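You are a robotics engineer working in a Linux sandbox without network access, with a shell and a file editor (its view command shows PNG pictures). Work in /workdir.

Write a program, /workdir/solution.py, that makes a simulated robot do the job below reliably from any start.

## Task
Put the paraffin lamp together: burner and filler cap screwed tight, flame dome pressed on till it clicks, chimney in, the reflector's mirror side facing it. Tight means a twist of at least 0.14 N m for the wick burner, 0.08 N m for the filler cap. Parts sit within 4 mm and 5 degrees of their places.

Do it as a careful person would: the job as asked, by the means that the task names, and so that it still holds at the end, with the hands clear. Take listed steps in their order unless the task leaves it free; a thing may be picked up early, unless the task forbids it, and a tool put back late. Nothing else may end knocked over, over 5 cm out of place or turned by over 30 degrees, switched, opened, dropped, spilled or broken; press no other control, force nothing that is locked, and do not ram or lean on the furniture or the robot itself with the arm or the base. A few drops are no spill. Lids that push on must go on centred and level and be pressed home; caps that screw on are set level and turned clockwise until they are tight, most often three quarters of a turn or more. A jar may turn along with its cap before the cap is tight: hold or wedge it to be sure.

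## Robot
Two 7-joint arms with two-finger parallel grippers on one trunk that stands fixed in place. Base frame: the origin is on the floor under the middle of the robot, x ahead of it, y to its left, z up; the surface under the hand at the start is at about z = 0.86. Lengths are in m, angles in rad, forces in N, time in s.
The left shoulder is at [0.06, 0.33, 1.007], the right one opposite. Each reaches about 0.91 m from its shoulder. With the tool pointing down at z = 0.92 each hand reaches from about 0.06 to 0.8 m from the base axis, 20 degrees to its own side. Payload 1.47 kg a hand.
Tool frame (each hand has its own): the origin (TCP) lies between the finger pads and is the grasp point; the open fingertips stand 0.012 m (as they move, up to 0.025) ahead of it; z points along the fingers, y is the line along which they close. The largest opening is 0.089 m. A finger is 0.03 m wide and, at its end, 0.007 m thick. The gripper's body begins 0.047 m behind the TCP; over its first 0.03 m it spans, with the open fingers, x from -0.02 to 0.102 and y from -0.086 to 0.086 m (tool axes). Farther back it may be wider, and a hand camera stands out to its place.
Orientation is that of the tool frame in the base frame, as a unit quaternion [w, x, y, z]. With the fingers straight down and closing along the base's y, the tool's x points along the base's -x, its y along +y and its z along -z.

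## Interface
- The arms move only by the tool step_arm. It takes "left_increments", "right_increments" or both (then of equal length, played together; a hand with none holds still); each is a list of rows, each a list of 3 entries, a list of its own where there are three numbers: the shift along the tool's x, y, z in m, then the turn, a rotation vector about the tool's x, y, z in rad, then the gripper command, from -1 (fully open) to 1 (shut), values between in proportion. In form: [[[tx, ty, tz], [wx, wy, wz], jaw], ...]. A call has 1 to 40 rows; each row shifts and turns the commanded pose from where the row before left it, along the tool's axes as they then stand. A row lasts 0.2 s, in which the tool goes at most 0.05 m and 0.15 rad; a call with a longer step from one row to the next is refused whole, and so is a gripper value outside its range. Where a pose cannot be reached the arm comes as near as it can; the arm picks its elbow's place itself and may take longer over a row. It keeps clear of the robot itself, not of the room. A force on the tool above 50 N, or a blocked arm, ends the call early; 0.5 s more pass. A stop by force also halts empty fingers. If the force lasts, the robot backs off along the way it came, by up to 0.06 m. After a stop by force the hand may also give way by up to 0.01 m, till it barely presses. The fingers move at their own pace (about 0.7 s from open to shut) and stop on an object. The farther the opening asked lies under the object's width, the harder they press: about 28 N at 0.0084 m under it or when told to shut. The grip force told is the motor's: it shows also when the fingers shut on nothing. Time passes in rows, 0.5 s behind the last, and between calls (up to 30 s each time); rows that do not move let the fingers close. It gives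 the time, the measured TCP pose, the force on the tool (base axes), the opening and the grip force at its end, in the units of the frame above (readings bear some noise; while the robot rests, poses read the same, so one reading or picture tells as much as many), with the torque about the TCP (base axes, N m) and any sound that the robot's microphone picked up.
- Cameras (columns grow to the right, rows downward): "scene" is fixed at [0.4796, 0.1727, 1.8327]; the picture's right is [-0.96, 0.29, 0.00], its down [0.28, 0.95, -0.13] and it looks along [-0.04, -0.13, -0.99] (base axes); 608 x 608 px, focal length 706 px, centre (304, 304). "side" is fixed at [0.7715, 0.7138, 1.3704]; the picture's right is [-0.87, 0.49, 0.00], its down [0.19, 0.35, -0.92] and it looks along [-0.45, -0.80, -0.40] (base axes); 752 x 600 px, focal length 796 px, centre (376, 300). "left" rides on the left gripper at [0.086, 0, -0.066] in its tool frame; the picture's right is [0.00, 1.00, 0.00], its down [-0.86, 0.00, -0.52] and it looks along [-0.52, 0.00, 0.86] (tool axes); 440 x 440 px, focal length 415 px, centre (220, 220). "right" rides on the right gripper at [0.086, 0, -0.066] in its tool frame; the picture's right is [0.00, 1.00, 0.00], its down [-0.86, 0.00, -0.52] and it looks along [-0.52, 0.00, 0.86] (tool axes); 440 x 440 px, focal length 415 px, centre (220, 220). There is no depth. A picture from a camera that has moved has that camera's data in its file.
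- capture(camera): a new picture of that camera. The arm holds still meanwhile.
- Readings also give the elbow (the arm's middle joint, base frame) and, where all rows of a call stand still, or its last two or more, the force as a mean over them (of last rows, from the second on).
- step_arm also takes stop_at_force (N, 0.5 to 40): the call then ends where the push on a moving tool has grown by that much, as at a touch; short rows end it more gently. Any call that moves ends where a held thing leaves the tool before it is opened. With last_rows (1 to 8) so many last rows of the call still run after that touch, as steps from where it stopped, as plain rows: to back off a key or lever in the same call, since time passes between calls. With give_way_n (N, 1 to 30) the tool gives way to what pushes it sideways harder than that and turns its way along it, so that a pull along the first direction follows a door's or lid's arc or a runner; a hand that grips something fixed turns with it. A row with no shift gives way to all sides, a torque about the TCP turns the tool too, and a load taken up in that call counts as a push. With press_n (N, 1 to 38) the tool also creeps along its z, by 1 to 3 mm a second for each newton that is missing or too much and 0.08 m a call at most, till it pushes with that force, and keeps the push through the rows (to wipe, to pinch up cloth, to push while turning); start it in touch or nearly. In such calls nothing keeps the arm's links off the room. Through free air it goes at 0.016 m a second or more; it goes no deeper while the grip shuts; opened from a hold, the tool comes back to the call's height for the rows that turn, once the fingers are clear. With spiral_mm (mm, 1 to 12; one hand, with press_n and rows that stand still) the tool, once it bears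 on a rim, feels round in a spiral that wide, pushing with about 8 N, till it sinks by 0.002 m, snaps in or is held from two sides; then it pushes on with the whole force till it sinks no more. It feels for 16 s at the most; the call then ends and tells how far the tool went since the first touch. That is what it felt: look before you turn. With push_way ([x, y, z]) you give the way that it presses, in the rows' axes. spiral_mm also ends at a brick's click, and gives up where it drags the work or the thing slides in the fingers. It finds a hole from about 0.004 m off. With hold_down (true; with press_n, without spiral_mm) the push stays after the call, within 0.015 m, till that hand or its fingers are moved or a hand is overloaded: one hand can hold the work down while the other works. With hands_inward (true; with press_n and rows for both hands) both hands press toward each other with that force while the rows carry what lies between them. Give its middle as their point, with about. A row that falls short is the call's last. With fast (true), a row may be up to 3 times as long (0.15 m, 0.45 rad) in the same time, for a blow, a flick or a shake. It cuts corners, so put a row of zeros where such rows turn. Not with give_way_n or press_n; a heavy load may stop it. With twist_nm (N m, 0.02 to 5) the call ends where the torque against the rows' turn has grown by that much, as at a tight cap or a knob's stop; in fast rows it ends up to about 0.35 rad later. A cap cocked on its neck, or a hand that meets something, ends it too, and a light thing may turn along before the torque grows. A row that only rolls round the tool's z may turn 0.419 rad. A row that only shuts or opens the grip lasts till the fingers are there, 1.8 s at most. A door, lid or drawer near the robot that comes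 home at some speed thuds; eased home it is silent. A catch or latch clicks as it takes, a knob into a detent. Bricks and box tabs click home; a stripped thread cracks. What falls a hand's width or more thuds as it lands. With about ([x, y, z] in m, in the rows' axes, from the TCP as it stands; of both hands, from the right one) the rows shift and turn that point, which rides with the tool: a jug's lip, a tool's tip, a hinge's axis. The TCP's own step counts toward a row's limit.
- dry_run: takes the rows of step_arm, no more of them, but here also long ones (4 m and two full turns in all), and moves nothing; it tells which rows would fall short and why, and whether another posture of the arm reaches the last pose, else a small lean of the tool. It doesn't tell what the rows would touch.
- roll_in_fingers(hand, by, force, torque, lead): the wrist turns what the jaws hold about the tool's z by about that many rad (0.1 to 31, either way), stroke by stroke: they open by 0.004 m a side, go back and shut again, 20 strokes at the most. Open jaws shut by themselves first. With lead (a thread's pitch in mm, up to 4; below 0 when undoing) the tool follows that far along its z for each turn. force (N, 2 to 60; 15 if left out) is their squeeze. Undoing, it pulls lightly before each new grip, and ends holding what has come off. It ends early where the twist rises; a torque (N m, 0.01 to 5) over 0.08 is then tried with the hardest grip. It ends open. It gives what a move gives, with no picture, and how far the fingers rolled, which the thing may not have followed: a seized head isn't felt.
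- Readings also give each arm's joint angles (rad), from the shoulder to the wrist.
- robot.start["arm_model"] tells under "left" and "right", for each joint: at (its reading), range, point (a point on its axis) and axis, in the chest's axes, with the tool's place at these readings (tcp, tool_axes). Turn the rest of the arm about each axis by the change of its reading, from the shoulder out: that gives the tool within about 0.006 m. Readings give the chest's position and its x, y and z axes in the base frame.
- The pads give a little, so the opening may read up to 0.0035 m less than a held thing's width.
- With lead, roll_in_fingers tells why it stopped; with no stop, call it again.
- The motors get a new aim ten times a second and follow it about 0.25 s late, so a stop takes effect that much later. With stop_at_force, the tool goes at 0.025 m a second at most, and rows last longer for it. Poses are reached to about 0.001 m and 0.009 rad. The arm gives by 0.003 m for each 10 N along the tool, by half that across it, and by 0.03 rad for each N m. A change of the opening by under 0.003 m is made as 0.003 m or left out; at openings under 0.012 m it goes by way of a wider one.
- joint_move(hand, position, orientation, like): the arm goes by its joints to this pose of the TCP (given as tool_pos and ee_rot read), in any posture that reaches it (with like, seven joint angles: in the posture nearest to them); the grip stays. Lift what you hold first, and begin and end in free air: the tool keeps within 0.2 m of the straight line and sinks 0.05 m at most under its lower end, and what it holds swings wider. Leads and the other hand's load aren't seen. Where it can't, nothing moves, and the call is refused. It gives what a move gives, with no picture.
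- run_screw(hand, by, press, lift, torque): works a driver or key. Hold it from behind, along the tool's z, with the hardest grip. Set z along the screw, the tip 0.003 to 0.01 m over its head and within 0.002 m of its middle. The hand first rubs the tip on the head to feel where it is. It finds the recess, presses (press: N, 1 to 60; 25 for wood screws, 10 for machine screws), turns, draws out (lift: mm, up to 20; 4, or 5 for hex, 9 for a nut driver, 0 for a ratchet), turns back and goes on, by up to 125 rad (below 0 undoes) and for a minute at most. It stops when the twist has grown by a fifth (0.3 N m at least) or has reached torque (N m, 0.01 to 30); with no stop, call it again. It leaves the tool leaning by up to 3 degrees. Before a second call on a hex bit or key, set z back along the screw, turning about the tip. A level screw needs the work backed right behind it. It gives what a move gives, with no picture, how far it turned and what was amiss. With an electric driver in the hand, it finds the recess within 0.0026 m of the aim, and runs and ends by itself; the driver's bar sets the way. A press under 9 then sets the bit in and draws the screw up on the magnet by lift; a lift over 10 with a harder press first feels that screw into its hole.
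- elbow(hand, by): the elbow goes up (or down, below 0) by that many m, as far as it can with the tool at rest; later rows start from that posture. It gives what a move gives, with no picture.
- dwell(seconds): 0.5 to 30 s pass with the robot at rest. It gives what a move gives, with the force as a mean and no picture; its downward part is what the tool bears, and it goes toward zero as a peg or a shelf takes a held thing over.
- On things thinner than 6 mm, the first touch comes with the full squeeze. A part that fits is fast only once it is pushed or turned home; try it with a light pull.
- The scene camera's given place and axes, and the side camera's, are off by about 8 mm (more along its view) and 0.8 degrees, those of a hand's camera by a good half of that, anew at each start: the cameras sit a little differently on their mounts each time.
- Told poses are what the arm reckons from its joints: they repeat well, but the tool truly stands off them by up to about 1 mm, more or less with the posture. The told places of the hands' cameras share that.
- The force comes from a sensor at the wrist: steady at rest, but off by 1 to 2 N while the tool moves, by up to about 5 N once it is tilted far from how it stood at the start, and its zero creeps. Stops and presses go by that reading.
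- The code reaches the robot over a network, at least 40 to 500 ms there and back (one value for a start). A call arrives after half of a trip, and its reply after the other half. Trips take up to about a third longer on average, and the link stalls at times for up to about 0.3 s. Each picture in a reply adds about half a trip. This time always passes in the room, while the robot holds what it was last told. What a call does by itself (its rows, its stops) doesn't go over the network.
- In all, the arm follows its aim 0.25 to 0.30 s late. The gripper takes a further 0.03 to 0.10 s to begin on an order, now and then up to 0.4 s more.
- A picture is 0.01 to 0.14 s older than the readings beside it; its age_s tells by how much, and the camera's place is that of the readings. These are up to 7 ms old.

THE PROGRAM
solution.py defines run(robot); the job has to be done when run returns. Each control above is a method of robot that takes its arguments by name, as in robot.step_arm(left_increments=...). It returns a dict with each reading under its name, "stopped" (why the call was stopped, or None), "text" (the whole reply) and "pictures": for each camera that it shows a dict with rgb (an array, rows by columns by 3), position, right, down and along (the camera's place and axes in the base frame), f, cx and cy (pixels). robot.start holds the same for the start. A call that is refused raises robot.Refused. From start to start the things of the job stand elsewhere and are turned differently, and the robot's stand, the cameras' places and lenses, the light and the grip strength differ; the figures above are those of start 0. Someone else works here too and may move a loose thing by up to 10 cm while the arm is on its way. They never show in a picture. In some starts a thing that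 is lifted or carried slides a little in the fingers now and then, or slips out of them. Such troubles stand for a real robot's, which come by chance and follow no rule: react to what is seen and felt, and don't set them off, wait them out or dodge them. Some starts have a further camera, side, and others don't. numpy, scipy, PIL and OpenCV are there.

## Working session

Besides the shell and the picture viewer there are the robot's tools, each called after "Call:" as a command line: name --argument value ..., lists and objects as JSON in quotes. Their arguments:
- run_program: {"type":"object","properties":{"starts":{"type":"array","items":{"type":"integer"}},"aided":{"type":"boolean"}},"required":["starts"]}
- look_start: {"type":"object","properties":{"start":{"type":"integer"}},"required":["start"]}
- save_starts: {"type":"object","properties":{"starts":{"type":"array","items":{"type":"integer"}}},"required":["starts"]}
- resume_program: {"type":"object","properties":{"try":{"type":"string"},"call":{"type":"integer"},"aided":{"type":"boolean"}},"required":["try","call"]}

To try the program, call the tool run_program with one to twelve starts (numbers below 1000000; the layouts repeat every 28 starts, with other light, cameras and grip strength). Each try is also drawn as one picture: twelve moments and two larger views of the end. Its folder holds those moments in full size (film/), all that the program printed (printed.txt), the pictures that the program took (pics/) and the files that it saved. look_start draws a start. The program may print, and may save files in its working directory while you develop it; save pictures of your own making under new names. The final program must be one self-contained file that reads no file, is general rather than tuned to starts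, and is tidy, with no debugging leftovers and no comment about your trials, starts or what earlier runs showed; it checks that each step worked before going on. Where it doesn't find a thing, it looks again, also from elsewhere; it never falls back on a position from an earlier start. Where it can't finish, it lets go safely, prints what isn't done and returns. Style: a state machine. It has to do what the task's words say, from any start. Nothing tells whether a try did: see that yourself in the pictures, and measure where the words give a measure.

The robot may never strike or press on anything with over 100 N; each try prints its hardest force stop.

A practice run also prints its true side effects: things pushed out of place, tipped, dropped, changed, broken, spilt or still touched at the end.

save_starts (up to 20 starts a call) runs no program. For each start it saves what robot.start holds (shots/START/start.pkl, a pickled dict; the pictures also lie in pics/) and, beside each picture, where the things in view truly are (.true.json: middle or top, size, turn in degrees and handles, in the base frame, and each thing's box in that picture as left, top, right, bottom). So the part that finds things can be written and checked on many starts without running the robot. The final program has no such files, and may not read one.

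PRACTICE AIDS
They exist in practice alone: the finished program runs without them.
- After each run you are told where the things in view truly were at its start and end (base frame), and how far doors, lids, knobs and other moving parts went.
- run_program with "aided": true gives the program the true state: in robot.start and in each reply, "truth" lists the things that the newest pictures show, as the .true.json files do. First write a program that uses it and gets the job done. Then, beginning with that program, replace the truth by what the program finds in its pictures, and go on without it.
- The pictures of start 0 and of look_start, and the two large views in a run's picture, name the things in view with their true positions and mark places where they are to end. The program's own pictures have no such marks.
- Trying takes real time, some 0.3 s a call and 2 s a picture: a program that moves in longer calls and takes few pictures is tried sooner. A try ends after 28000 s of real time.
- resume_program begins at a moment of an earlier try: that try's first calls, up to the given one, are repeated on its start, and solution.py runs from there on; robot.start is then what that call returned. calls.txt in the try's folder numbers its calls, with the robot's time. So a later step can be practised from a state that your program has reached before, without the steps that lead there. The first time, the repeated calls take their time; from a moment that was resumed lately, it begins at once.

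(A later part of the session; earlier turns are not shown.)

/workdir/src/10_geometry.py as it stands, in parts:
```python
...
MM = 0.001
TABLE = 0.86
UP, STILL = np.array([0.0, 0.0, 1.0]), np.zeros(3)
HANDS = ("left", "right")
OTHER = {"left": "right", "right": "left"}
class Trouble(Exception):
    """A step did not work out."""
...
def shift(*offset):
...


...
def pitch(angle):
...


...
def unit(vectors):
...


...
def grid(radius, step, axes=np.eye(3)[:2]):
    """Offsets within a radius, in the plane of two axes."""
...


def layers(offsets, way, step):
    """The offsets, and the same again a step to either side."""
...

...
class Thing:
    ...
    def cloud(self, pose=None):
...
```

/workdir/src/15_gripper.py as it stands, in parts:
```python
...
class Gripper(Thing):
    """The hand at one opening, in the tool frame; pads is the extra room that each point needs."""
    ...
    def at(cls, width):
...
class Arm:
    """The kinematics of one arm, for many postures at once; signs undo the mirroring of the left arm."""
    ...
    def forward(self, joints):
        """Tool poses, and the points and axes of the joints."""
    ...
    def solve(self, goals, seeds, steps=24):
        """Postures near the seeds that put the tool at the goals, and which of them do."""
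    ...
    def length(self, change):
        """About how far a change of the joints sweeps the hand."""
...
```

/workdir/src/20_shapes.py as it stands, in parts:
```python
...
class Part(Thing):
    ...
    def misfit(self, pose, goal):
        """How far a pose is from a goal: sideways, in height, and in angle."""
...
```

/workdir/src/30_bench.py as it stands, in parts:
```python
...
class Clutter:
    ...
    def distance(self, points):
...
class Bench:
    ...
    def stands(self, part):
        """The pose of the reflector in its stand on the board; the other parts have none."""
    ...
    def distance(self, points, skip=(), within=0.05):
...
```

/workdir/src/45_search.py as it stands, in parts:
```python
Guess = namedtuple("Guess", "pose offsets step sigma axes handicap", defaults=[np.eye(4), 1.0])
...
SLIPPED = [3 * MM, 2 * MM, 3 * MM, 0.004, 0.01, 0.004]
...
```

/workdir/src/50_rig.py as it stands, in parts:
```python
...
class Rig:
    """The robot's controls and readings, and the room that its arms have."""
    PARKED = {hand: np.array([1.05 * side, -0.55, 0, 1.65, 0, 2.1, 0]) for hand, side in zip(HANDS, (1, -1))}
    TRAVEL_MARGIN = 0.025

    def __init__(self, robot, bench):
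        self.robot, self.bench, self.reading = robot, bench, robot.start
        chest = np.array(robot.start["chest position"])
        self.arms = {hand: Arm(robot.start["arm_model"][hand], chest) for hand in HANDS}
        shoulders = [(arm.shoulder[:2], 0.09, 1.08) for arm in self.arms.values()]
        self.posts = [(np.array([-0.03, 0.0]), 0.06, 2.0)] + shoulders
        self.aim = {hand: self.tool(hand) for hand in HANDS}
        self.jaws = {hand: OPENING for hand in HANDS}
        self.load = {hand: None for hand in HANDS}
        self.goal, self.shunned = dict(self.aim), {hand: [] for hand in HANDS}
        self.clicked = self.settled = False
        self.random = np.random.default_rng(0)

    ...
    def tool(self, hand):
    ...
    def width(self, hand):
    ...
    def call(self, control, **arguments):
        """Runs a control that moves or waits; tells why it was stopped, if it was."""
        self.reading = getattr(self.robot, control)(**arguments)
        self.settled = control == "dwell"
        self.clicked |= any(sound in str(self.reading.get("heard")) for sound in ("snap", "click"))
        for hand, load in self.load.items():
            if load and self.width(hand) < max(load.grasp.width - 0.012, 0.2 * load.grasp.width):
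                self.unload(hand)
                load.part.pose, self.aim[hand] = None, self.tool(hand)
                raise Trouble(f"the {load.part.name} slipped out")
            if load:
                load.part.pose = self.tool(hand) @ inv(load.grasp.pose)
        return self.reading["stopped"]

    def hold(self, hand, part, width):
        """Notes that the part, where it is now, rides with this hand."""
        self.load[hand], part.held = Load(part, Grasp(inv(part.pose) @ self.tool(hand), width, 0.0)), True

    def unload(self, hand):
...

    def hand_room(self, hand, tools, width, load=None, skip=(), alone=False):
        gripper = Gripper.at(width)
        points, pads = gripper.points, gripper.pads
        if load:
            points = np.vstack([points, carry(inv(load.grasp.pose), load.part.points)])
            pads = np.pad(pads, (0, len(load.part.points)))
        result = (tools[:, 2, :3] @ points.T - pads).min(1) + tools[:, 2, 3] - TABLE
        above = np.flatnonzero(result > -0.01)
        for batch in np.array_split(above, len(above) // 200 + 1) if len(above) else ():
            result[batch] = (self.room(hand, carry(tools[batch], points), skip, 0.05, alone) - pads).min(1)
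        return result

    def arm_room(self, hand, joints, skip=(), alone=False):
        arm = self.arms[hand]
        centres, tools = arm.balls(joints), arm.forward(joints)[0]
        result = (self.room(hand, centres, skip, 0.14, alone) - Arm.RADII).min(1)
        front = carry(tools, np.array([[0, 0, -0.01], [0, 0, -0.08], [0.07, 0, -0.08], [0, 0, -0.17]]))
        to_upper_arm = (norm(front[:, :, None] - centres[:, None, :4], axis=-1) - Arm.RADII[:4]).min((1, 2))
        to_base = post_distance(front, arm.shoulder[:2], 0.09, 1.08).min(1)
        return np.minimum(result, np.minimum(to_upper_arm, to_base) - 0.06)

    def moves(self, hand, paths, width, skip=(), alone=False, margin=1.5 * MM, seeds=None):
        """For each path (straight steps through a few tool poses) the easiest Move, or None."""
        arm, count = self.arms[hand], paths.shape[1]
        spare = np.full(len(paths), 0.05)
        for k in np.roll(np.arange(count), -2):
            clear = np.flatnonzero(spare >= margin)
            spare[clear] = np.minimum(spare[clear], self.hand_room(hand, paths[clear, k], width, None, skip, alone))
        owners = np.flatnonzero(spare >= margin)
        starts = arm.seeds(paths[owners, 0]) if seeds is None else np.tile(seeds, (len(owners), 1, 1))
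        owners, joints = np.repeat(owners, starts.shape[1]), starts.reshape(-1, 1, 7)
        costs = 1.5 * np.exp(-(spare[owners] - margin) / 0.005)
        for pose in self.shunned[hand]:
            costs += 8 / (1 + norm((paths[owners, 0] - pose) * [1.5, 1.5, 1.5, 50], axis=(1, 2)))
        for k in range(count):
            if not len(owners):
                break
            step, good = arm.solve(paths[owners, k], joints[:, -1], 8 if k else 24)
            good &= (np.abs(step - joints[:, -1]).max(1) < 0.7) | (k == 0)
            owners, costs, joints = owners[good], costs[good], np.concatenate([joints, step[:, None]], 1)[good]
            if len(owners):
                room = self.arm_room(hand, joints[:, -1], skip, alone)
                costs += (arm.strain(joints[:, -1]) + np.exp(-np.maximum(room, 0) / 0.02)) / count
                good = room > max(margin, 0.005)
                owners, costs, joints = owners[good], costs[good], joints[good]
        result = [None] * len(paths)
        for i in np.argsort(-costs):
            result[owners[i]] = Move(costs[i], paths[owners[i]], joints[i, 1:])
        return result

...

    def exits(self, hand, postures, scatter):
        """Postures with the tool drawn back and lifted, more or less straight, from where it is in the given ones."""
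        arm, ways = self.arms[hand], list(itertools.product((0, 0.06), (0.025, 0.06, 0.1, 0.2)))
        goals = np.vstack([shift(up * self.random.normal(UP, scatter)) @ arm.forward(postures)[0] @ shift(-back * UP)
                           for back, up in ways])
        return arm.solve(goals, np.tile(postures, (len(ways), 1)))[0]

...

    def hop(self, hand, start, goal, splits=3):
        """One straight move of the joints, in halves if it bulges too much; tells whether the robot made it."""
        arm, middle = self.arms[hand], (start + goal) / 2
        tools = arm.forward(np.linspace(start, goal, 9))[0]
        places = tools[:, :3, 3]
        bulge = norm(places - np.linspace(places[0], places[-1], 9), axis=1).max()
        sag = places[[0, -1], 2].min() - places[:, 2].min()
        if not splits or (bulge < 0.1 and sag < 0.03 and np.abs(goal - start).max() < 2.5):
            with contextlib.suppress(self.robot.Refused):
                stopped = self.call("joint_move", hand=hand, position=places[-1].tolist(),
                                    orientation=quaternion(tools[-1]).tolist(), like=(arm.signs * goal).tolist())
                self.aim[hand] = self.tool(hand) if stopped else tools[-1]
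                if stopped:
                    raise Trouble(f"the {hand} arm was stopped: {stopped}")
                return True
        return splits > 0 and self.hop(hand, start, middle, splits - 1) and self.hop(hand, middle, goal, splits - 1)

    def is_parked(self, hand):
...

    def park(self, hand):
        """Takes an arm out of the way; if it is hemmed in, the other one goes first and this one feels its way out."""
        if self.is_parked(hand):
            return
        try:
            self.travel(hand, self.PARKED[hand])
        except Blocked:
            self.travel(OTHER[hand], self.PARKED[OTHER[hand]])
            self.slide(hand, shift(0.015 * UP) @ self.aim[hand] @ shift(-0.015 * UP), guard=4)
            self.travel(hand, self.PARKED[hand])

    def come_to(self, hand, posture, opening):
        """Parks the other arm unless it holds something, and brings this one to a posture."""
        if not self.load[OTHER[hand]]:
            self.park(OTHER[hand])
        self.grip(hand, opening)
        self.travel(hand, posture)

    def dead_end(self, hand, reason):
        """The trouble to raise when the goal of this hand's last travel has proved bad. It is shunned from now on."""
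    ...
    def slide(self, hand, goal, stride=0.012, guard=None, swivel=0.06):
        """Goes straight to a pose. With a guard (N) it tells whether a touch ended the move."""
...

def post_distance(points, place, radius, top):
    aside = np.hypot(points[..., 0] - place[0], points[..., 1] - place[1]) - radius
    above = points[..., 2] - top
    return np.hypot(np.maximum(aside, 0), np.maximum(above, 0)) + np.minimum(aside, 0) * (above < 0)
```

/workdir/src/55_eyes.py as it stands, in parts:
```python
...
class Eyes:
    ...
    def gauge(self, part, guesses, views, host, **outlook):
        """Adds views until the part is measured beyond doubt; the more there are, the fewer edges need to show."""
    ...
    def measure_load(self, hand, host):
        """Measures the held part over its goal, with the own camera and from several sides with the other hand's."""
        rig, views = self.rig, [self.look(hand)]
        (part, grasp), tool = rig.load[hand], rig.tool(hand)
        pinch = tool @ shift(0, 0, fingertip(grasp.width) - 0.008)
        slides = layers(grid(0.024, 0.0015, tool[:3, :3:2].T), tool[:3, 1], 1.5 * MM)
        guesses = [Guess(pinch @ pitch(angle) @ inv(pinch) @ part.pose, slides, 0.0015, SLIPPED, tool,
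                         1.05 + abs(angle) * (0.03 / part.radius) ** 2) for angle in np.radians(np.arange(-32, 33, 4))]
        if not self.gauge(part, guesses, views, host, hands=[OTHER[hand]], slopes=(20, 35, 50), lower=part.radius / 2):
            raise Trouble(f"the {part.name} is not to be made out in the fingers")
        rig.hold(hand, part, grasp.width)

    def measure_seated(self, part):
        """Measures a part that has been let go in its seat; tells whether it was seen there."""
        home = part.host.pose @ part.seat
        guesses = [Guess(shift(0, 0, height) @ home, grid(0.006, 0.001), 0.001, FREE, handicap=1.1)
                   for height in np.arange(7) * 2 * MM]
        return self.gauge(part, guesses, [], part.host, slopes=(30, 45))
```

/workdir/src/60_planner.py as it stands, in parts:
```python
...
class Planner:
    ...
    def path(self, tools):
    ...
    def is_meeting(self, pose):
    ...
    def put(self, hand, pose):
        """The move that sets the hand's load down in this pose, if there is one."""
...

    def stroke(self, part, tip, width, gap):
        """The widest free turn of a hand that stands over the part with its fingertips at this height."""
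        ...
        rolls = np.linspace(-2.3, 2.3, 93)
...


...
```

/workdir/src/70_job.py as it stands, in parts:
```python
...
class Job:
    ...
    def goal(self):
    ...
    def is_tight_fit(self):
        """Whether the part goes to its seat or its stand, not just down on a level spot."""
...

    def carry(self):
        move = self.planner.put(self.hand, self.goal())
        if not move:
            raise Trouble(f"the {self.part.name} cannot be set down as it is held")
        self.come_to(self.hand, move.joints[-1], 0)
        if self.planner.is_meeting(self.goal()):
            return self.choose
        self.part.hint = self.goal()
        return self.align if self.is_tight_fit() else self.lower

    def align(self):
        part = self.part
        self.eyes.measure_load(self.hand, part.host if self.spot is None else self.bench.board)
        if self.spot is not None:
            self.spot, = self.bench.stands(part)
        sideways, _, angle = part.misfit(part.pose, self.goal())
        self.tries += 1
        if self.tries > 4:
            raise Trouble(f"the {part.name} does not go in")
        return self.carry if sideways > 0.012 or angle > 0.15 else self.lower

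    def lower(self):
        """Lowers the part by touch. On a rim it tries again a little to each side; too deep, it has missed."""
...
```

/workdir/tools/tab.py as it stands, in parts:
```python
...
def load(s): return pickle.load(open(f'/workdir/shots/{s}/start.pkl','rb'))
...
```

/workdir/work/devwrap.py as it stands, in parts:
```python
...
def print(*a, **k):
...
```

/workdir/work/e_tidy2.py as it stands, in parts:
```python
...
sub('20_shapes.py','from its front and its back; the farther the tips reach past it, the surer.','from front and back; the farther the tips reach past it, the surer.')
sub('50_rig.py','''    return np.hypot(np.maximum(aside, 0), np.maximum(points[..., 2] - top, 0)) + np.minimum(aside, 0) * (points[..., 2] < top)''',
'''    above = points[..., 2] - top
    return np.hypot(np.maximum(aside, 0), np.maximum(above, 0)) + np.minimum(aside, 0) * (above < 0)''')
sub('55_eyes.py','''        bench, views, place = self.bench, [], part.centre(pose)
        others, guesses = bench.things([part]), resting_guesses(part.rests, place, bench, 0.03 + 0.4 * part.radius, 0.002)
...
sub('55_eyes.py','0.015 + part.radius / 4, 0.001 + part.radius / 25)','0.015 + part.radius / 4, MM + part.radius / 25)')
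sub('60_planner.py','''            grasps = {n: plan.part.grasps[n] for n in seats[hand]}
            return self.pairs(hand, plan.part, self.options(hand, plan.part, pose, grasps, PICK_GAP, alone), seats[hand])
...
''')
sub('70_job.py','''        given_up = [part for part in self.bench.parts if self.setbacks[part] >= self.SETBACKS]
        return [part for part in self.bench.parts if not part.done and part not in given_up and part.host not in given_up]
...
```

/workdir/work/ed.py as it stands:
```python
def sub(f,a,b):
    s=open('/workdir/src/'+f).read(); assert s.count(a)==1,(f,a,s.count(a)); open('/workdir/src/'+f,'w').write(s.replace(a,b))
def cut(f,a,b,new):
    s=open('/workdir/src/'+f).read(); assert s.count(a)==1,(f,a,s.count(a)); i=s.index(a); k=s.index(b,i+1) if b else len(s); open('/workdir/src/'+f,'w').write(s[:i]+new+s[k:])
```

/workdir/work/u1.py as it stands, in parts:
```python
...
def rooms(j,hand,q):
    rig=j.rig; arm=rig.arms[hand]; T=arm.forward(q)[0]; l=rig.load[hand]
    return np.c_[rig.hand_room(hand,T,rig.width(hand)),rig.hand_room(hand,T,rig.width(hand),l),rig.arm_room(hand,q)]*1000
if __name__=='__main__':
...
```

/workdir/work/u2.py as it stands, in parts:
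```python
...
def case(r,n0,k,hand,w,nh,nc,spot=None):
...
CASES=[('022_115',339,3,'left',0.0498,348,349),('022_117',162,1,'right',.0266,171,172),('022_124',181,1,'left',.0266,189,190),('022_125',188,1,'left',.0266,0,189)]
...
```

View /workdir/work/m.png

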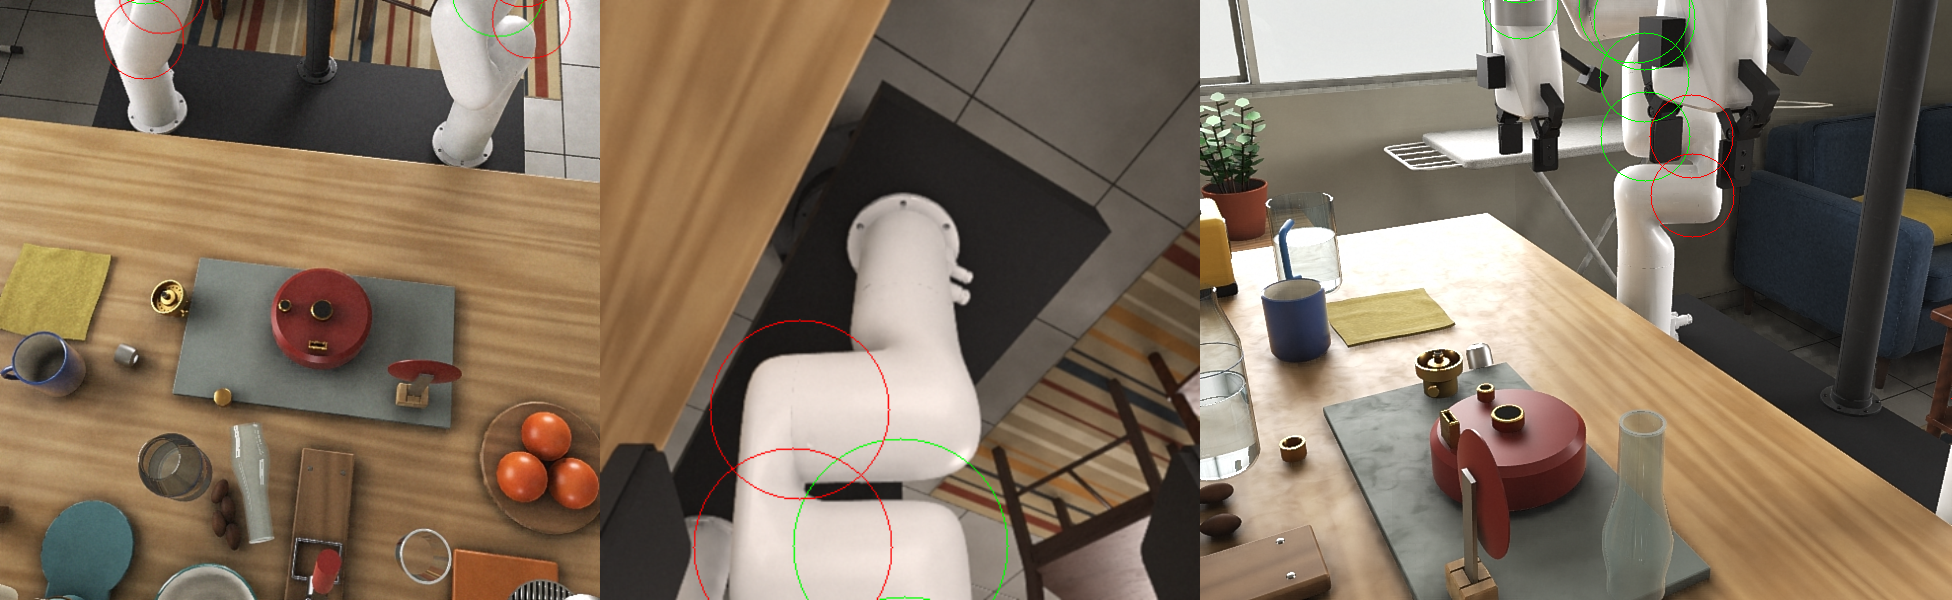

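```bash
cd /workdir; cat src/45_search.py; sed -n 40,182p src/40_vision.py; sed -n 1,62p src/20_shapes.py
```

```text
Guess = namedtuple("Guess", "pose offsets step sigma axes handicap", defaults=[np.eye(4), 1.0])
Sighting = namedtuple("Sighting", "evidence agreement pose estimate", defaults=[None])

FLAT = [0.01, 0.01, 0, 0, 0, 0.1]
FREE = [4 * MM, 4 * MM, 3 * MM, 0.15, 0.15, 0.15]
CALM = [3 * MM, 3 * MM, 3 * MM, 0.004, 0.004, 0.004]
SLIPPED = [3 * MM, 2 * MM, 3 * MM, 0.004, 0.01, 0.004]
SLOTTED = [3 * MM, 3 * MM, 0.5 * MM, 0, 0.05, 0.05]


def edge_votes(thing, pose, views, offsets=np.zeros((1, 3)), tolerance=0.0, others=None):
    """For each offset of the pose: how much of the thing's edges the pictures show, and how much they could."""
    total, count = np.zeros((2, len(offsets)))
    for view in views:
        size = view.pixel_size(thing.centre(pose))
        blur = int(np.clip(2 ** np.round(np.log2(tolerance / size + 0.1)), 1, 8))
        if others is None:
            points, tangents = thing.edges(pose, view.eye, (2 + blur) * size)
        else:
            points, tangents = visible_edges(thing, pose, view, others)
        if len(points):
            votes, shown = view.votes(carry(pose, points), tangents @ pose[:3, :3].T, offsets, blur)
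            total += votes.sum(1)
            count += shown.sum(1)
    return total, count + 10


def sighting(thing, pose, views, others=()):
    """Agreement is the share of the edges that show; evidence also grows with their number."""
    (total,), (count,) = edge_votes(thing, pose, views, others=others)
    return Sighting(total / np.sqrt(count), total / count, pose)


def standing_out(part, pose, view, others):
    """How well the outline shows on its weakest side, and how much more of the colour lies inside it than around."""
    points, tangents = visible_edges(part, pose, view, others)
    if len(points) < 10:
        return 0.0, 0.0
    votes, _ = view.votes(carry(pose, points), tangents @ pose[:3, :3].T, STILL[None], 1)
    pixels, shape = view.project(carry(pose, points)), np.zeros(view.rgb.shape[:2], np.uint8)
    for body in part.bodies:
        cv2.fillConvexPoly(shape, cv2.convexHull(view.project(carry(pose, body.surface(4 * MM))).astype(np.int32)), 1)
    depth = ndimage.distance_transform_edt(shape) - ndimage.distance_transform_edt(1 - shape)
    sides = (pixels - view.project(part.centre(pose))) @ [np.cos(circle(12)), np.sin(circle(12))] > 0
    sides &= sample(depth, pixels[:, None]) < 2.5
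    colour = view.masks[part.colour]
    return (((votes[0] @ sides + 1) / (sides.sum(0) + 2)).min(),
            colour[depth > 0].mean() - colour[np.abs(depth + 7) < 4].mean())


def locate(thing, guesses, views, others=(), keep=4):
    """The best sighting near any of the guesses: each is tried at its offsets, the best few are fitted."""
    found = []
    for guess in guesses:
        total, count = edge_votes(thing, guess.pose, views, guess.offsets, guess.step)
        scores = total / np.sqrt(count) / guess.handicap
        found.append((scores.max(), shift(guess.offsets[scores.argmax()]) @ guess.pose, guess))
    sightings = []
    for _, pose, guess in sorted(found, key=lambda entry: -entry[0])[:keep]:
        estimate = Estimate(guess.sigma, pose, shift(thing.centre(pose) - guess.axes[:3, 3]) @ guess.axes)
        fit({thing: estimate}, views, others)
        seen = sighting(thing, estimate.pose, views, others)
        sightings.append(seen._replace(evidence=seen.evidence / guess.handicap, estimate=estimate))
    return max(sightings, key=lambda seen: seen.evidence)


def resting_guesses(rests, place, bench, radius, step):
    """A part's ways of resting, on each top that there is near a place."""
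    guesses = []
    for height in np.unique(bench.support(place + grid(radius + 0.01, 0.005))):
        for rest in rests:
            sigma = FLAT if abs(rest[2, 2]) > 0.999 else FREE
            guesses.append(Guess(shift(place[0], place[1], height) @ rest, grid(radius, step), step, sigma))
    return guesses


def patches(part, view, mask, bench):
    """Places where the view shows a patch of the part's colour and size that no known thing explains.

    The strongest come first; those far from the board count as weaker.
    """
    ground = bench.clutter.CORNER + 0.003 * np.moveaxis(np.mgrid[:330, :530, 7:8], 0, -1)[:, :, 0]
    pixels = view.project(ground)
    colour = sample(mask.astype(np.float32), pixels) * view.shows(pixels)
    near, around = (cv2.GaussianBlur(colour, (0, 0), share * part.size / 0.003) for share in (0.3, 0.9))
    contrast = (near - around) * (ground[..., 0] > bench.clutter.edge)
    peaks = (contrast == ndimage.maximum_filter(contrast, 9)) & (contrast > 0.04)
    contrast *= np.exp(-bench.board.distance(ground, within=1) / 0.25)
    found = []
    for pixel, place, strength in zip(pixels[peaks], ground[peaks], contrast[peaks]):
        place = view.ground(pixel, max(bench.support(place), BOARD_TOP) + 0.008)[0]
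        ray = spread(place, place + 0.17 * unit(view.eye - place), 2 * MM)
        if not view.hidden(place[None])[0] and all(t.distance(ray).min() > 2 * MM for t in bench.things([part])):
            found.append((strength, place))
    return sorted(found, key=lambda patch: -patch[0])
        self.update()

    def update(self):
        self.pose = self.slack.pose @ self.told @ self.mount.pose
        self.eye = self.pose[:3, 3]

    def project(self, points):
        local = (points - self.eye) @ self.pose[:3, :3]
        return self.middle + self.focal * local[..., :2] / np.maximum(local[..., 2:], 1e-3)

    def shows(self, pixels, border=3):
        return ((pixels > border) & (pixels < np.array(self.rgb.shape[1::-1]) - 1 - border)).all(-1)

    def pixel_size(self, point):
        return norm(point - self.eye) / self.focal

    def ground(self, pixels, height):
        """Where the pixels' rays meet a level plane."""
        pixels = np.atleast_2d(pixels)
        rays = np.c_[(pixels - self.middle) / self.focal, np.ones(len(pixels))] @ self.pose[:3, :3].T
        return self.eye + rays * (height - self.eye[2]) / rays[:, 2:]

    def hidden(self, points, others=()):
        return concealed(points, self.eye, self.hands, self.balls, [thing for thing in others if not thing.glass])

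    def grain(self, blur):
        """At each pixel, how clear an edge is and which way it runs (as a doubled angle)."""
        if blur not in self.grains:
            tones = cv2.GaussianBlur(self.tones, (0, 0), blur / 3)
            dy, dx = np.gradient(tones * (1 + blur) ** 0.5, axis=(0, 1))
            tensor = np.dstack([(dx * dx - dy * dy).sum(2), 2 * (dx * dy).sum(2), (dx * dx + dy * dy).sum(2)])
            tensor = cv2.GaussianBlur(tensor, (0, 0), blur * 0.6)
            self.grains[blur] = np.pad(tensor[1:-1, 1:-1, :2] / (tensor[1:-1, 1:-1, 2:] + 60), ((1, 1), (1, 1), (0, 0)))
        return self.grains[blur]

    def normals(self, points, tangents):
        along = unit(self.project(points + 1e-4 * tangents) - self.project(points))
        return along[:, ::-1] * [1, -1]

    def votes(self, points, tangents, offsets, blur):
        """For each offset and point: how clearly an edge runs along the tangent there, and whether it is in view."""
        x, y = self.normals(points, tangents).T
        pixels = self.project(points + offsets[:, None])
        grain, shown = sample(self.grain(blur), pixels), self.shows(pixels)
        return shown * (grain[..., 0] * (x * x - y * y) + grain[..., 1] * 2 * x * y), shown

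    def match(self, points, tangents, reach):
        """The picture's edge nearest to each model point: its pixel, normal and weight."""
        pixels, normals = self.project(points), self.normals(points, tangents)
        steps = np.arange(-reach - 1, reach + 1.01, 0.5)
        lines = pixels[:, None] + steps[:, None] * normals[:, None]
        tones = sum(sample(self.tones, lines + side * normals[:, None, ::-1] * [1, -1]) for side in (-1.2, 0, 1.2)) / 3
        slope, steps = norm(tones[:, 2:] - tones[:, :-2], axis=2), steps[2:-2]
        peaks = (slope[:, 1:-1] >= slope[:, 2:]) & (slope[:, 1:-1] > slope[:, :-2])
        merit = peaks * np.sqrt(slope[:, 1:-1]) * np.exp(-0.5 * (steps / (0.6 * reach)) ** 2)
        best = merit.argmax(1)
        before, peak, after = (slope[np.arange(len(best)), best + k] for k in range(3))
        offset = steps[best] + np.clip(0.25 * (before - after) / np.minimum(before - 2 * peak + after, -1e-6), -1, 1)
        weight = (merit.max(1) > 0) * peak ** 2 / (peak ** 2 + 25) * self.shows(pixels)
        return pixels + offset[:, None] * normals, normals, weight


def concealed(points, eye, hands, balls, things):
    """Which of the points lie behind one of the hands, the arms' balls or the things."""
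    ways, offsets = unit(eye - points), balls[:, :3] - points[:, None]
    along = np.clip((offsets * ways[:, None]).sum(2), 0, norm(eye - points, axis=1)[:, None])
    hidden = (norm(offsets - along[..., None] * ways[:, None], axis=2) < balls[:, 3]).any(1)
    for hand, pose in hands:
        hidden |= hand.hides(points, eye, pose, margin=1 * MM)
    for thing in things:
        hidden |= thing.hides(points, eye)
    return hidden


def visible_edges(thing, pose, view, others=()):
    """The thing's edges that this view shows, in the thing's own frame."""
    points, tangents = thing.edges(pose, view.eye, 3 * view.pixel_size(thing.centre(pose)))
    placed = carry(pose, points)
    seen = view.shows(view.project(placed))
    seen[seen] = ~view.hidden(placed[seen], [other for other in others if other is not thing])
    return points[seen], tangents[seen]


def leverage(frame, points, gradients):
    """How residuals with these gradients change when the points shift and turn in the frame."""
    local = gradients @ frame[:3, :3]
    return np.c_[local, np.cross(carry(inv(frame), points), local)]


def insight(thing, pose, eye, hands, balls, others):
    """What a picture from this eye tells about the thing's pose, as an information matrix."""
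    points, tangents = thing.edges(pose, eye, 4 * MM)
    points, tangents = carry(pose, points), tangents @ pose[:3, :3].T
    gradients = np.cross(tangents, unit(points - eye)) / (0.004 * norm(pose[:3, 3] - eye))
    rows = leverage(pose, points, gradients)[~concealed(points, eye, hands, balls, others)]
    return rows.T @ rows


def doubt(information):
    """How uncertain a thing's foot and the direction of its axis are with this information, as a length."""
    variances = np.diag(inv(information + np.diag(np.repeat([0.004, 0.1], 3) ** -2)))
    return np.sqrt(variances[:3].sum() + 0.05 ** 2 * variances[3:5].sum())


def fit(subjects, views, others=(), reaches=(6, 4, 3, 2), cameras=()):
    """Moves the estimates of {thing: Estimate} until the things' edges lie on the pictures' edges.

    Cameras names what else may move: the "slack" of each view, the "mount" of each camera.
    """
    unknowns = list(dict.fromkeys([*subjects.values(), *(getattr(v, c) for c in cameras for v in views)]))
    columns = {unknown: slice(6 * i, 6 * i + 6) for i, unknown in enumerate(unknowns)}
    sigma = np.concatenate([unknown.sigma for unknown in unknowns])
    for reach in reaches:
        edges = {(thing, view): visible_edges(thing, estimate.pose, view, others)
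                 for thing, estimate in subjects.items() for view in views}
        for _ in range(3):
            matrix = np.eye(len(sigma))
            vector = np.concatenate([unknown.change for unknown in unknowns]) / np.maximum(sigma, 1e-9)
            for (thing, view), (points, tangents) in edges.items():
                if len(points) < 3:
                    continue
                estimate = subjects[thing]
                pose = estimate.pose
                points, tangents = carry(pose, points), tangents @ pose[:3, :3].T
                targets, normals, weights = view.match(points, tangents, reach)
                pixels, depth = view.project(points), (points - view.eye) @ view.pose[:3, 2]
                residuals = ((pixels - targets) * normals).sum(1)
                gradients = np.c_[view.focal * normals, ((view.middle - pixels) * normals).sum(1)]
                gradients = gradients @ view.pose[:3, :3].T / depth[:, None]
                jacobian = np.zeros((len(points), len(sigma)))
                jacobian[:, columns[estimate]] = leverage(estimate.frame, points, gradients)
                for unknown, frame in ((view.slack, view.slack.frame), (view.mount, view.pose)):
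                    if unknown in columns:
                        jacobian[:, columns[unknown]] = -leverage(frame, points, gradients)
                jacobian *= sigma
                weighted = jacobian.T * weights / (1 + (3 * residuals / reach) ** 2)
                matrix += weighted @ jacobian
                vector += weighted @ residuals
            step = -sigma * np.linalg.solve(matrix, vector)
            for unknown in unknowns:
                unknown.change += step[columns[unknown]]
            for view in views:
                view.update()
# --------------------------------------------------------------------------
# The lamp: shapes in mm, each part's frame at its foot with z up its axis
# --------------------------------------------------------------------------

BOARD_TOP = TABLE + 12 * MM
TANK_TOP = 54.7 * MM
STAND = shift(0.081, 0.155, 0)
FILLER = shift(0, -0.058, 0)
SOCKET = shift(0.062, 0, 0)
PITCH = 2 * MM
PICK_GAP, DROP_GAP = 14 * MM, 7 * MM

Grasp = namedtuple("Grasp", "pose width cost")
Thread = namedtuple("Thread", "tip needed aim")


class Part(Thing):
    """A loose part of the lamp.

    size: its width as a patch of colour; tilts: the ways it can rest, as (degrees, directions to try);
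    steady: the tilts in which it may be set down; seat: its final pose on its host;
    travel: how much higher it stands until it is fastened; hint: where to look first when it is missing.
    """

    def __init__(self, name, bodies, *, colour, size, tilts, steady, grasps, host, seat, travel=0.0, thread=None,
                 clicks=False, spins=circle(24), **more):
        super().__init__(name, bodies, **more)
        self.colour, self.size, self.host, self.seat, self.travel = colour, size, host, seat, travel
        self.thread, self.clicks, self.spins, self.is_round = thread, clicks, spins, len(spins) > 1
        self.skin = np.vstack([body.surface(4 * MM) for body in bodies])
        self.grasps = [grasp for grasp in grasps if self.admits(grasp)]
        self.rests = [self.resting(yaw(way) @ pitch(np.radians(tilt))) for tilt, ways in tilts for way in circle(ways)]
        self.steady = [self.resting(yaw(way) @ pitch(np.radians(tilt)))
                       for tilt in steady for way in circle(8 if tilt % 180 else 1)]
        self.lost = self.mounted = self.fastened = self.done = False
        self.hint = None

    def place(self):
        """Where it belongs as the lamp stands now."""
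        return shift(0, 0, 0 if self.fastened else self.travel) @ self.host.pose @ self.seat

    def resting(self, attitude):
        """The pose in this attitude with the middle over the origin and the lowest point level with it."""
        return shift(*-self.centre(attitude)[:2], -carry(attitude, self.skin)[:, 2].min()) @ attitude

    def leans(self):
        """Poses in which it might lean on something."""
        angles = itertools.product(circle(24), np.radians(np.arange(15, 166, 15)), circle(1 if self.is_round else 14))
        return [self.resting(yaw(way) @ pitch(tilt) @ yaw(spin)) for way, tilt, spin in angles
                if self.is_round or abs(tilt - np.pi / 2) < 0.6]

    def admits(self, grasp):
        """Whether the hand can come to this grasp without brushing the part."""
        stages = [(grasp.width, 0.0, -1 * MM)] + [(grasp.width + DROP_GAP, back, 1 * MM) for back in (0, 0.02, 0.04)]
        for width, back, margin in stages:
            gripper = Gripper.at(width)
            points = carry(grasp.pose @ shift(0, 0, -back), gripper.points)
            if (self.distance(points, np.eye(4), guards=False) - gripper.pads).min() < margin:
                return False
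        return True

    def respun(self, pose):
```

```bash
cd /workdir/work; export OMP_NUM_THREADS=1; rm -rf bak/src9; cp -r ../src bak/src9; grep -n "hand_room" ../src/*.py; cat > e30.py <<'EOF'
from ed import *
sub('20_shapes.py','''    travel: how much higher it stands until it is fastened; hint: where to look first when it is missing.
''','''    travel: how much higher it stands until it is fastened; hint: where to look first when it is missing;
    sag: how far it could slide down in the fingers and still be held.
''')
sub('20_shapes.py','''        self.hint = None
''','''        self.hint, self.sag = None, self.radius / 2
''')
sub('50_rig.py','''        shoulders = [(arm.shoulder[:2], 0.09, 1.08) for arm in self.arms.values()]
''','''        shoulders = [(arm.shoulder[:2], 0.16, 1.2) for arm in self.arms.values()]
''')
cut('50_rig.py','''        self.reading = getattr(self.robot, control)(**arguments)
''','''    def hold(self''','''        widths = {hand: self.width(hand) for hand in HANDS if self.load[hand]}
        self.reading = reading = getattr(self.robot, control)(**arguments)
        self.settled = control == "dwell"
        self.clicked |= any(sound in str(reading.get("heard")) for sound in ("snap", "click"))
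        for hand, before in widths.items():
            part, grasp = self.load[hand]
            part.pose = self.tool(hand) @ inv(grasp.pose)
            if self.width(hand) < self.EMPTY:
                self.unload(hand)
                part.pose, self.aim[hand] = None, self.tool(hand)
                raise Trouble(f"the {part.name} slipped out")
            if self.width(hand) < before - 2 * MM:
                self.call("dwell", seconds=0.5)
        return reading["stopped"]

''')
sub('50_rig.py','''        """Runs a control that moves or waits; tells why it was stopped, if it was."""
''','''        """Runs a control that moves or waits; tells why it was stopped, if it was.

        Fingers that close in on a load are given the time to show whether they still hold it.
        """
''')
sub('50_rig.py','''    TRAVEL_MARGIN = 0.025
''','''    TRAVEL_MARGIN, EMPTY = 0.025, 1.2 * MM
''')
cut('50_rig.py','''    def hand_room(self''','''    def arm_room''','''    def hand_room(self, hand, tools, width, skip=(), alone=False):
        points, pads = Gripper.at(width).points, Gripper.at(width).pads
        result = (tools[:, 2, :3] @ points.T - pads).min(1) + tools[:, 2, 3] - TABLE
        above = np.flatnonzero(result > -0.01)
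        for batch in np.array_split(above, len(above) // 200 + 1) if len(above) else ():
            result[batch] = (self.room(hand, carry(tools[batch], points), skip, 0.05, alone) - pads).min(1)
        return result

    def load_room(self, hand, tools):
        """The room that the load has, and what it would have left if it sagged; of that, less is enough."""
        if not self.load[hand]:
            return np.ones((len(tools), 2))
        part, grasp = self.load[hand]
        points = part.cloud(tools @ inv(grasp.pose))
        return np.c_[self.room(hand, points, (), 0.05, False).min(1),
                     self.bench.distance(points - part.sag * UP).min(1) + 0.015]

''')
sub('50_rig.py','''self.hand_room(hand, paths[clear, k], width, None, skip, alone))''','''self.hand_room(hand, paths[clear, k], width, skip, alone))''')
cut('50_rig.py','''    def exits(self''','''    def hop(self''','''    def travel_room(self, hand, joints):
        """For each posture the room as things are, and that of a sagging load."""
        tools = self.arms[hand].forward(joints)[0]
        room = self.load_room(hand, tools)
        room[:, 0] = np.min([room[:, 0], self.hand_room(hand, tools, self.width(hand)), self.arm_room(hand, joints)], 0)
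        return room

    def exits(self, hand, postures, scatter):
        """Postures with the tool drawn back and lifted, more or less straight, from a row of given ones."""
        arm, ways = self.arms[hand], list(itertools.product((0, 0.06), (0.025, 0.06, 0.1, 0.2)))
        tools = arm.forward(postures)[0]
        tools[:, 2, 3] = np.linspace(tools[0, 2, 3], tools[-1, 2, 3], len(tools))
        goals = np.vstack([shift(up * self.random.normal(UP, scatter)) @ tools @ shift(-back * UP) for back, up in ways])
        return arm.solve(goals, np.tile(postures, (len(ways), 1)))[0]

    def route(self, hand, goal, direct):
        """Postures that lead clear of everything to the goal, if a road map has them. A load is kept low."""
        arm, start = self.arms[hand], self.joints(hand)
        ends = np.array([start, goal])
        at_ends = self.travel_room(hand, ends)

        def is_free(joints):
            ramps = at_ends + 0.12 * arm.length(joints[:, None] - ends)[..., None]
            return (self.travel_room(hand, joints) >= np.minimum(ramps.min(1), self.TRAVEL_MARGIN) - 2 * MM).all(1)

        def is_open(a, b):
            line = np.linspace(a, b, int(arm.length(b - a) / 0.008) + 3)[1:-1]
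            return all(is_free(line[k::4]).all() for k in (2, 0, 1, 3) if len(line) > k)

        if direct and is_open(start, goal):
            return [goal]
        for count in (60, 150, 300):
            scatters = np.linspace(0, 0.8, count // 35)
            exits = [self.exits(hand, np.linspace(start, goal, 5), scatter) for scatter in scatters]
            shares = np.clip(self.random.uniform(-0.4, 1.4, (count, 1)), 0, 1)
            noise = self.random.normal([0, -0.5, 0, 0, 0, 0.3, 0], 1, (count, 7))
            noise *= self.random.uniform(0.05, count / 150, (count, 1))
            nodes = np.vstack([*exits, np.clip(start + shares * (goal - start) + noise, Arm.LOW, Arm.HIGH)])
            nodes = np.vstack([ends, nodes[is_free(nodes)]])
            heights = arm.forward(nodes)[0][:, 2, 3] * bool(self.load[hand])
            climbs = 5 * np.maximum(heights - heights[:2].max(), 0)
            lengths = arm.length(nodes[:, None] - nodes) + climbs[:, None] + climbs + 0.15
            chain = shortest_chain(nodes, lengths, is_open, count)
            if chain:
                return chain
        return []

    def travel(self, hand, goal):
        """Goes to a posture. Where the robot refuses a stretch, another way is sought; a hemmed-in hand edges out."""
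        self.goal[hand] = self.arms[hand].forward(goal)[0][0]
        for direct in (True, False, False):
            route = self.route(hand, goal, direct)
            if route and all(self.hop(hand, self.joints(hand), posture) for posture in route):
                return
            if not route and not self.edge_out(hand):
                break
        raise self.dead_end(hand, f"there is no way for the {hand} arm")

    def edge_out(self, hand):
        """Feels a short way up and aside, to where there is more room; tells whether there was any need."""
        arm, start = self.arms[hand], self.joints(hand)
        if self.travel_room(hand, start[None]).min() > self.TRAVEL_MARGIN:
            return False
        goals = np.array([shift(far * way) @ self.aim[hand] for way in unit(grid(1, 0.5) + UP) for far in (0.02, 0.04)])
        joints, reached = arm.solve(goals, np.tile(start, (len(goals), 1)))
        room = np.where(reached, self.travel_room(hand, joints)[:, 0], -1).reshape(-1, 2).sum(1)
        self.slide(hand, goals[2 * room.argmax() + 1], guard=4)
        return True

''')
sub('50_rig.py','''raise Trouble(f"the {hand} arm was stopped: {stopped}")''','''raise self.dead_end(hand, f"the {hand} arm was stopped: {stopped}")''')
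cut('50_rig.py','''    def park(self''','''    def come_to''','''    def park(self, hand):
        """Takes an arm out of the way; if it is hemmed in, the other one goes first."""
        if self.is_parked(hand):
            return
        try:
            self.travel(hand, self.PARKED[hand])
        except Blocked:
            self.travel(OTHER[hand], self.PARKED[OTHER[hand]])
            self.travel(hand, self.PARKED[hand])

''')
sub('50_rig.py','''def post_distance(''','''def shortest_chain(nodes, lengths, is_open, attempts):
    """The nodes of a short way round from the first node to the second, if one is found.

    Stretches are checked only when they are wanted; the ends of a blocked one become less welcome.
    """
    lengths[0, 1] = lengths[1, 0] = np.inf
    checked = set()
    for _ in range(attempts):
        total, before = dijkstra(lengths, indices=1, return_predecessors=True)
        if np.isinf(total[0]):
            break
        chain = [0]
        while chain[-1] != 1:
            chain.append(before[chain[-1]])
        for a, b in zip(chain, chain[1:]):
            if (a, b) not in checked and not is_open(nodes[a], nodes[b]):
                lengths[[a, b]] += 0.04
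                lengths[:, [a, b]] += 0.04
                lengths[a, b] = lengths[b, a] = np.inf
                break
            checked.add((a, b))
        else:
            return list(nodes[chain[1:]])
    return []


def post_distance(''')
cut('55_eyes.py','''        slides = layers(grid(0.024''','''    def measure_seated''','''        aside = max(1.5 * MM, (grasp.width - rig.width(hand)) / 2)
        slides = layers(grid(0.024, 0.0015, tool[:3, :3:2].T), tool[:3, 1], aside)
        guesses = [Guess(pinch @ pitch(angle) @ inv(pinch) @ part.pose @ shift(-sag * UP), slides, 0.0015, SLIPPED, tool,
                         1.05 + 3 * sag + abs(angle) * (0.03 / part.radius) ** 2)
                   for angle in np.radians(np.arange(-32, 33, 4)) for sag in np.arange(0, part.sag, 0.036)]
        if not self.gauge(part, guesses, views, host, hands=[OTHER[hand]], slopes=(20, 35, 50), lower=part.radius / 2):
            raise Trouble(f"the {part.name} is not to be made out in the fingers")
        rig.hold(hand, part, rig.width(hand))

''')
cut('70_job.py','''    def carry(self):''','''        sideways, _, angle = part.misfit(part.pose, self.goal())''','''    def carry(self):
        """Brings the part over its goal. It may have sagged in the fingers, so the last stretch is felt."""
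        rig, hand, part = self.rig, self.hand, self.part
        move = self.planner.put(hand, self.goal())
        if not move:
            raise Trouble(f"the {part.name} cannot be set down as it is held")
        if self.planner.is_meeting(self.goal()):
            self.come_to(hand, move.joints[-1], 0)
            return self.choose
        self.come_to(hand, self.planner.above(hand, move, part.sag), 0)
        part.hint, above = self.goal(), rig.aim[hand]
        if rig.slide(hand, move.path[-1], 0.005, self.TOUCH):
            rig.slide(hand, above)
            return self.align
        return self.align if self.is_tight_fit() else self.lower

    def align(self):
        part, to_stand = self.part, self.spot is not None and self.is_tight_fit()
        self.eyes.measure_load(self.hand, part.host if self.spot is None else self.bench.board)
        if to_stand:
            self.spot, = self.bench.stands(part)
''')
sub('60_planner.py','''    def stroke(self''','''    def above(self, hand, move, height):
        """The posture that stands over the end of a move, by this height or as much of it as can be had."""
        paths = np.array([[move.path[-1], shift(share * height * UP) @ move.path[-1]] for share in (1, 0.5)])
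        higher = self.rig.moves(hand, paths, self.rig.width(hand), alone=True, seeds=move.joints[-1:])
        return next(filter(None, higher), move).joints[-1]

    def stroke(self''')
EOF
python e30.py && sed -i 's/return np.c_\[rig.hand_room(hand,T,rig.width(hand)),rig.hand_room(hand,T,rig.width(hand),l),rig.arm_room(hand,q)\]\*1000/return np.c_[rig.hand_room(hand,T,rig.width(hand)),rig.load_room(hand,T),rig.arm_room(hand,q)]*1000/' u1.py && python u2.py
```

```text
../src/50_rig.py:108:    def hand_room(self, hand, tools, width, load=None, skip=(), alone=False):
../src/50_rig.py:135:            spare[clear] = np.minimum(spare[clear], self.hand_room(hand, paths[clear, k], width, None, skip, alone))
../src/50_rig.py:172:            hands = self.hand_room(hand, arm.forward(joints)[0], self.width(hand), self.load[hand])
../src/60_planner.py:28:            clear = self.rig.hand_room(hand, tools, width, skip=[part], alone=alone) > 1.5 * MM
../src/60_planner.py:124:                room = np.min([self.rig.hand_room(hand, poses, width + gap, skip=[part], alone=True)
022_115 start [-0.72  0.75  0.19  1.22  0.55  0.81 -1.21] (['clutter -22.0 @[62. 16. 86.]'], 'arm 80')
   goal [-0.49 -0.1   0.1   2.28  0.65  1.33 -2.25] ([], 'arm 109')
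   ok 0 7.5 s
   ok 0 7.0 s
   ok 0 7.2 s
   ok 0 7.3 s
022_117 start [ 0.61  0.5  -0.02  1.64 -0.17  0.48  0.56] ([], 'arm 79')
   goal [ 1.46  0.59 -1.03  1.87  0.04  1.93  2.6 ] ([], 'arm 54')
   ok 3 4.3 s
   ok 3 4.3 s
   ok 3 1.7 s
   ok 2 5.5 s
022_124 start [-0.24  0.04 -0.02  2.05  0.01  1.06  2.01] (['reflector 9.3 @[-24. -48. -68.]'], 'arm 77')
   goal [-0.62  0.21  0.    1.66 -0.    1.27  0.96] (['wick burner 16.9 @[-13.   0.  32.]'], 'arm 115')
   ok 3 0.5 s
   ok 3 2.1 s
   ok 3 0.4 s
   ok 3 0.4 s
022_125 start [ 1.01 -0.55  0.02  1.65  0.01  2.1  -0.02] ([], 'arm 55')
   goal [-0.05  0.88 -0.05  0.74 -0.18  1.66 -0.98] (['clutter 23.0 @[  33.   42. -155.]'], 'arm 39')
   ok 0 8.0 s
   ok 2 7.7 s
   ok 2 3.2 s
   ok 2 5.4 s
```

```bash
cd /workdir/work; export OMP_NUM_THREADS=1; cat > u8.py <<'EOF'
from u2 import *
import rp
from collections import Counter
for c in (CASES[1],CASES[3]):
    j,hand,goal=case(*c); rig=j.rig; q=rig.joints(hand); arm=rig.arms[hand]
    old=rp.shortest_chain
    def spy(nodes,lengths,is_open,n):
        a=[i for i in range(2,len(nodes)) if is_open(nodes[0],nodes[i])]; b=[i for i in range(2,len(nodes)) if is_open(nodes[1],nodes[i])]
        H=arm.forward(nodes)[0][:,:3,3]
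        print(len(nodes),'start links',len(a),'goal links',len(b),'both',H[list(set(a)&set(b))].round(2)[:4].tolist(),'heights',np.percentile(H[:,2],[0,25,50,75,100]).round(2))
        k=[0]
        def f(a,b): k[0]+=1; return is_open(a,b)
        r=old(nodes,lengths,f,n); print('   checks',k[0],[arm.forward(x)[0][0,:3,3].round(2) for x in r]); return r
    rp.shortest_chain=spy; print(c[0],rig.travel_room(hand,np.array([q,goal]))); rig.route(hand,goal,True); rig.route(hand,goal,True); rp.shortest_chain=old
EOF
python u8.py
```

```text
022_117 [[0.0321 0.0454]
 [0.045  0.052 ]]
56 start links 14 goal links 35 both [] heights [0.93 1.   1.05 1.1  1.38]
   checks 69 []
184 start links 38 goal links 124 both [[0.43, 0.01, 1.26], [0.39, -0.05, 1.26], [0.41, -0.09, 1.68], [0.33, -0.11, 1.26]] heights [0.93 1.   1.05 1.13 1.89]
   checks 169 []
358 start links 78 goal links 221 both [[0.1, -0.86, 1.19], [0.5, 0.21, 1.22], [0.47, -0.01, 1.1], [0.5, -0.37, 1.56]] heights [0.93 1.01 1.07 1.16 1.82]
   checks 226 [array([ 0.52, -0.05,  1.  ]), array([ 0.4 , -0.18,  0.97]), array([ 0.34, -0.2 ,  0.93])]
55 start links 13 goal links 35 both [[0.6, -0.02, 1.31]] heights [0.93 1.   1.05 1.13 1.51]
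   checks 68 []
180 start links 41 goal links 118 both [[0.52, -0.0, 1.11], [0.58, -0.25, 1.53], [0.37, -0.29, 1.4], [-0.08, -0.74, 1.65]] heights [0.93 1.   1.07 1.15 1.72]
   checks 171 []
363 start links 74 goal links 215 both [[0.64, -0.2, 1.49], [0.13, -0.23, 1.88], [0.22, 0.03, 1.78], [0.48, -0.06, 1.07]] heights [0.92 1.   1.05 1.15 1.88]
   checks 197 [array([ 0.56, -0.  ,  0.99]), array([ 0.41, -0.14,  0.96]), array([ 0.34, -0.2 ,  0.93])]
022_125 [[0.0552 1.    ]
 [0.023  1.    ]]
66 start links 62 goal links 0 both [] heights [0.96 1.18 1.24 1.31 1.43]
   checks 116 []
190 start links 176 goal links 0 both [] heights [0.92 1.19 1.27 1.33 1.71]
   checks 287 []
349 start links 302 goal links 1 both [[-0.49, 0.09, 0.97]] heights [0.93 1.19 1.26 1.34 1.89]
   checks 540 []
62 start links 53 goal links 0 both [] heights [0.96 1.14 1.23 1.28 1.45]
   checks 111 []
179 start links 169 goal links 0 both [] heights [0.96 1.19 1.27 1.33 1.86]
   checks 287 []
348 start links 303 goal links 1 both [[-0.16, 0.48, 1.5]] heights [0.93 1.2  1.26 1.34 1.81]
   checks 507 [array([-0.16,  0.48,  1.5 ]), array([0.7 , 0.23, 0.96])]
```

```bash
cd /workdir/work; export OMP_NUM_THREADS=1; cat > e31.py <<'EOF'
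from ed import *
sub('50_rig.py','''+ climbs[:, None] + climbs + 0.15
''','''+ np.abs(climbs[:, None] - climbs) + 0.15
''')
sub('50_rig.py','''        for count in (60, 150, 300):
''','''        for count, enough in ((60, 0.018), (150, 0.012), (300, 0.008)):
            at_ends = np.minimum(at_ends, enough)
''')
EOF
python e31.py; python u2.py
```

```text
022_115 start [-0.72  0.75  0.19  1.22  0.55  0.81 -1.21] (['clutter -22.0 @[62. 16. 86.]'], 'arm 80')
   goal [-0.49 -0.1   0.1   2.28  0.65  1.33 -2.25] ([], 'arm 109')
   ok 0 7.1 s
   ok 0 7.0 s
   ok 0 7.6 s
   ok 0 7.4 s
022_117 start [ 0.61  0.5  -0.02  1.64 -0.17  0.48  0.56] ([], 'arm 79')
   goal [ 1.46  0.59 -1.03  1.87  0.04  1.93  2.6 ] ([], 'arm 54')
   ok 3 2.0 s
   ok 3 2.1 s
   ok 3 2.2 s
   ok 2 2.1 s
022_124 start [-0.24  0.04 -0.02  2.05  0.01  1.06  2.01] (['reflector 9.3 @[-24. -48. -68.]'], 'arm 77')
   goal [-0.62  0.21  0.    1.66 -0.    1.27  0.96] (['wick burner 16.9 @[-13.   0.  32.]'], 'arm 115')
   ok 3 0.5 s
   ok 3 0.5 s
   ok 3 0.6 s
   ok 3 0.3 s
022_125 start [ 1.01 -0.55  0.02  1.65  0.01  2.1  -0.02] ([], 'arm 55')
   goal [-0.05  0.88 -0.05  0.74 -0.18  1.66 -0.98] (['clutter 23.0 @[  33.   42. -155.]'], 'arm 39')
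   ok 2 0.1 s
   ok 2 0.1 s
   ok 2 0.1 s
   ok 2 0.1 s
```

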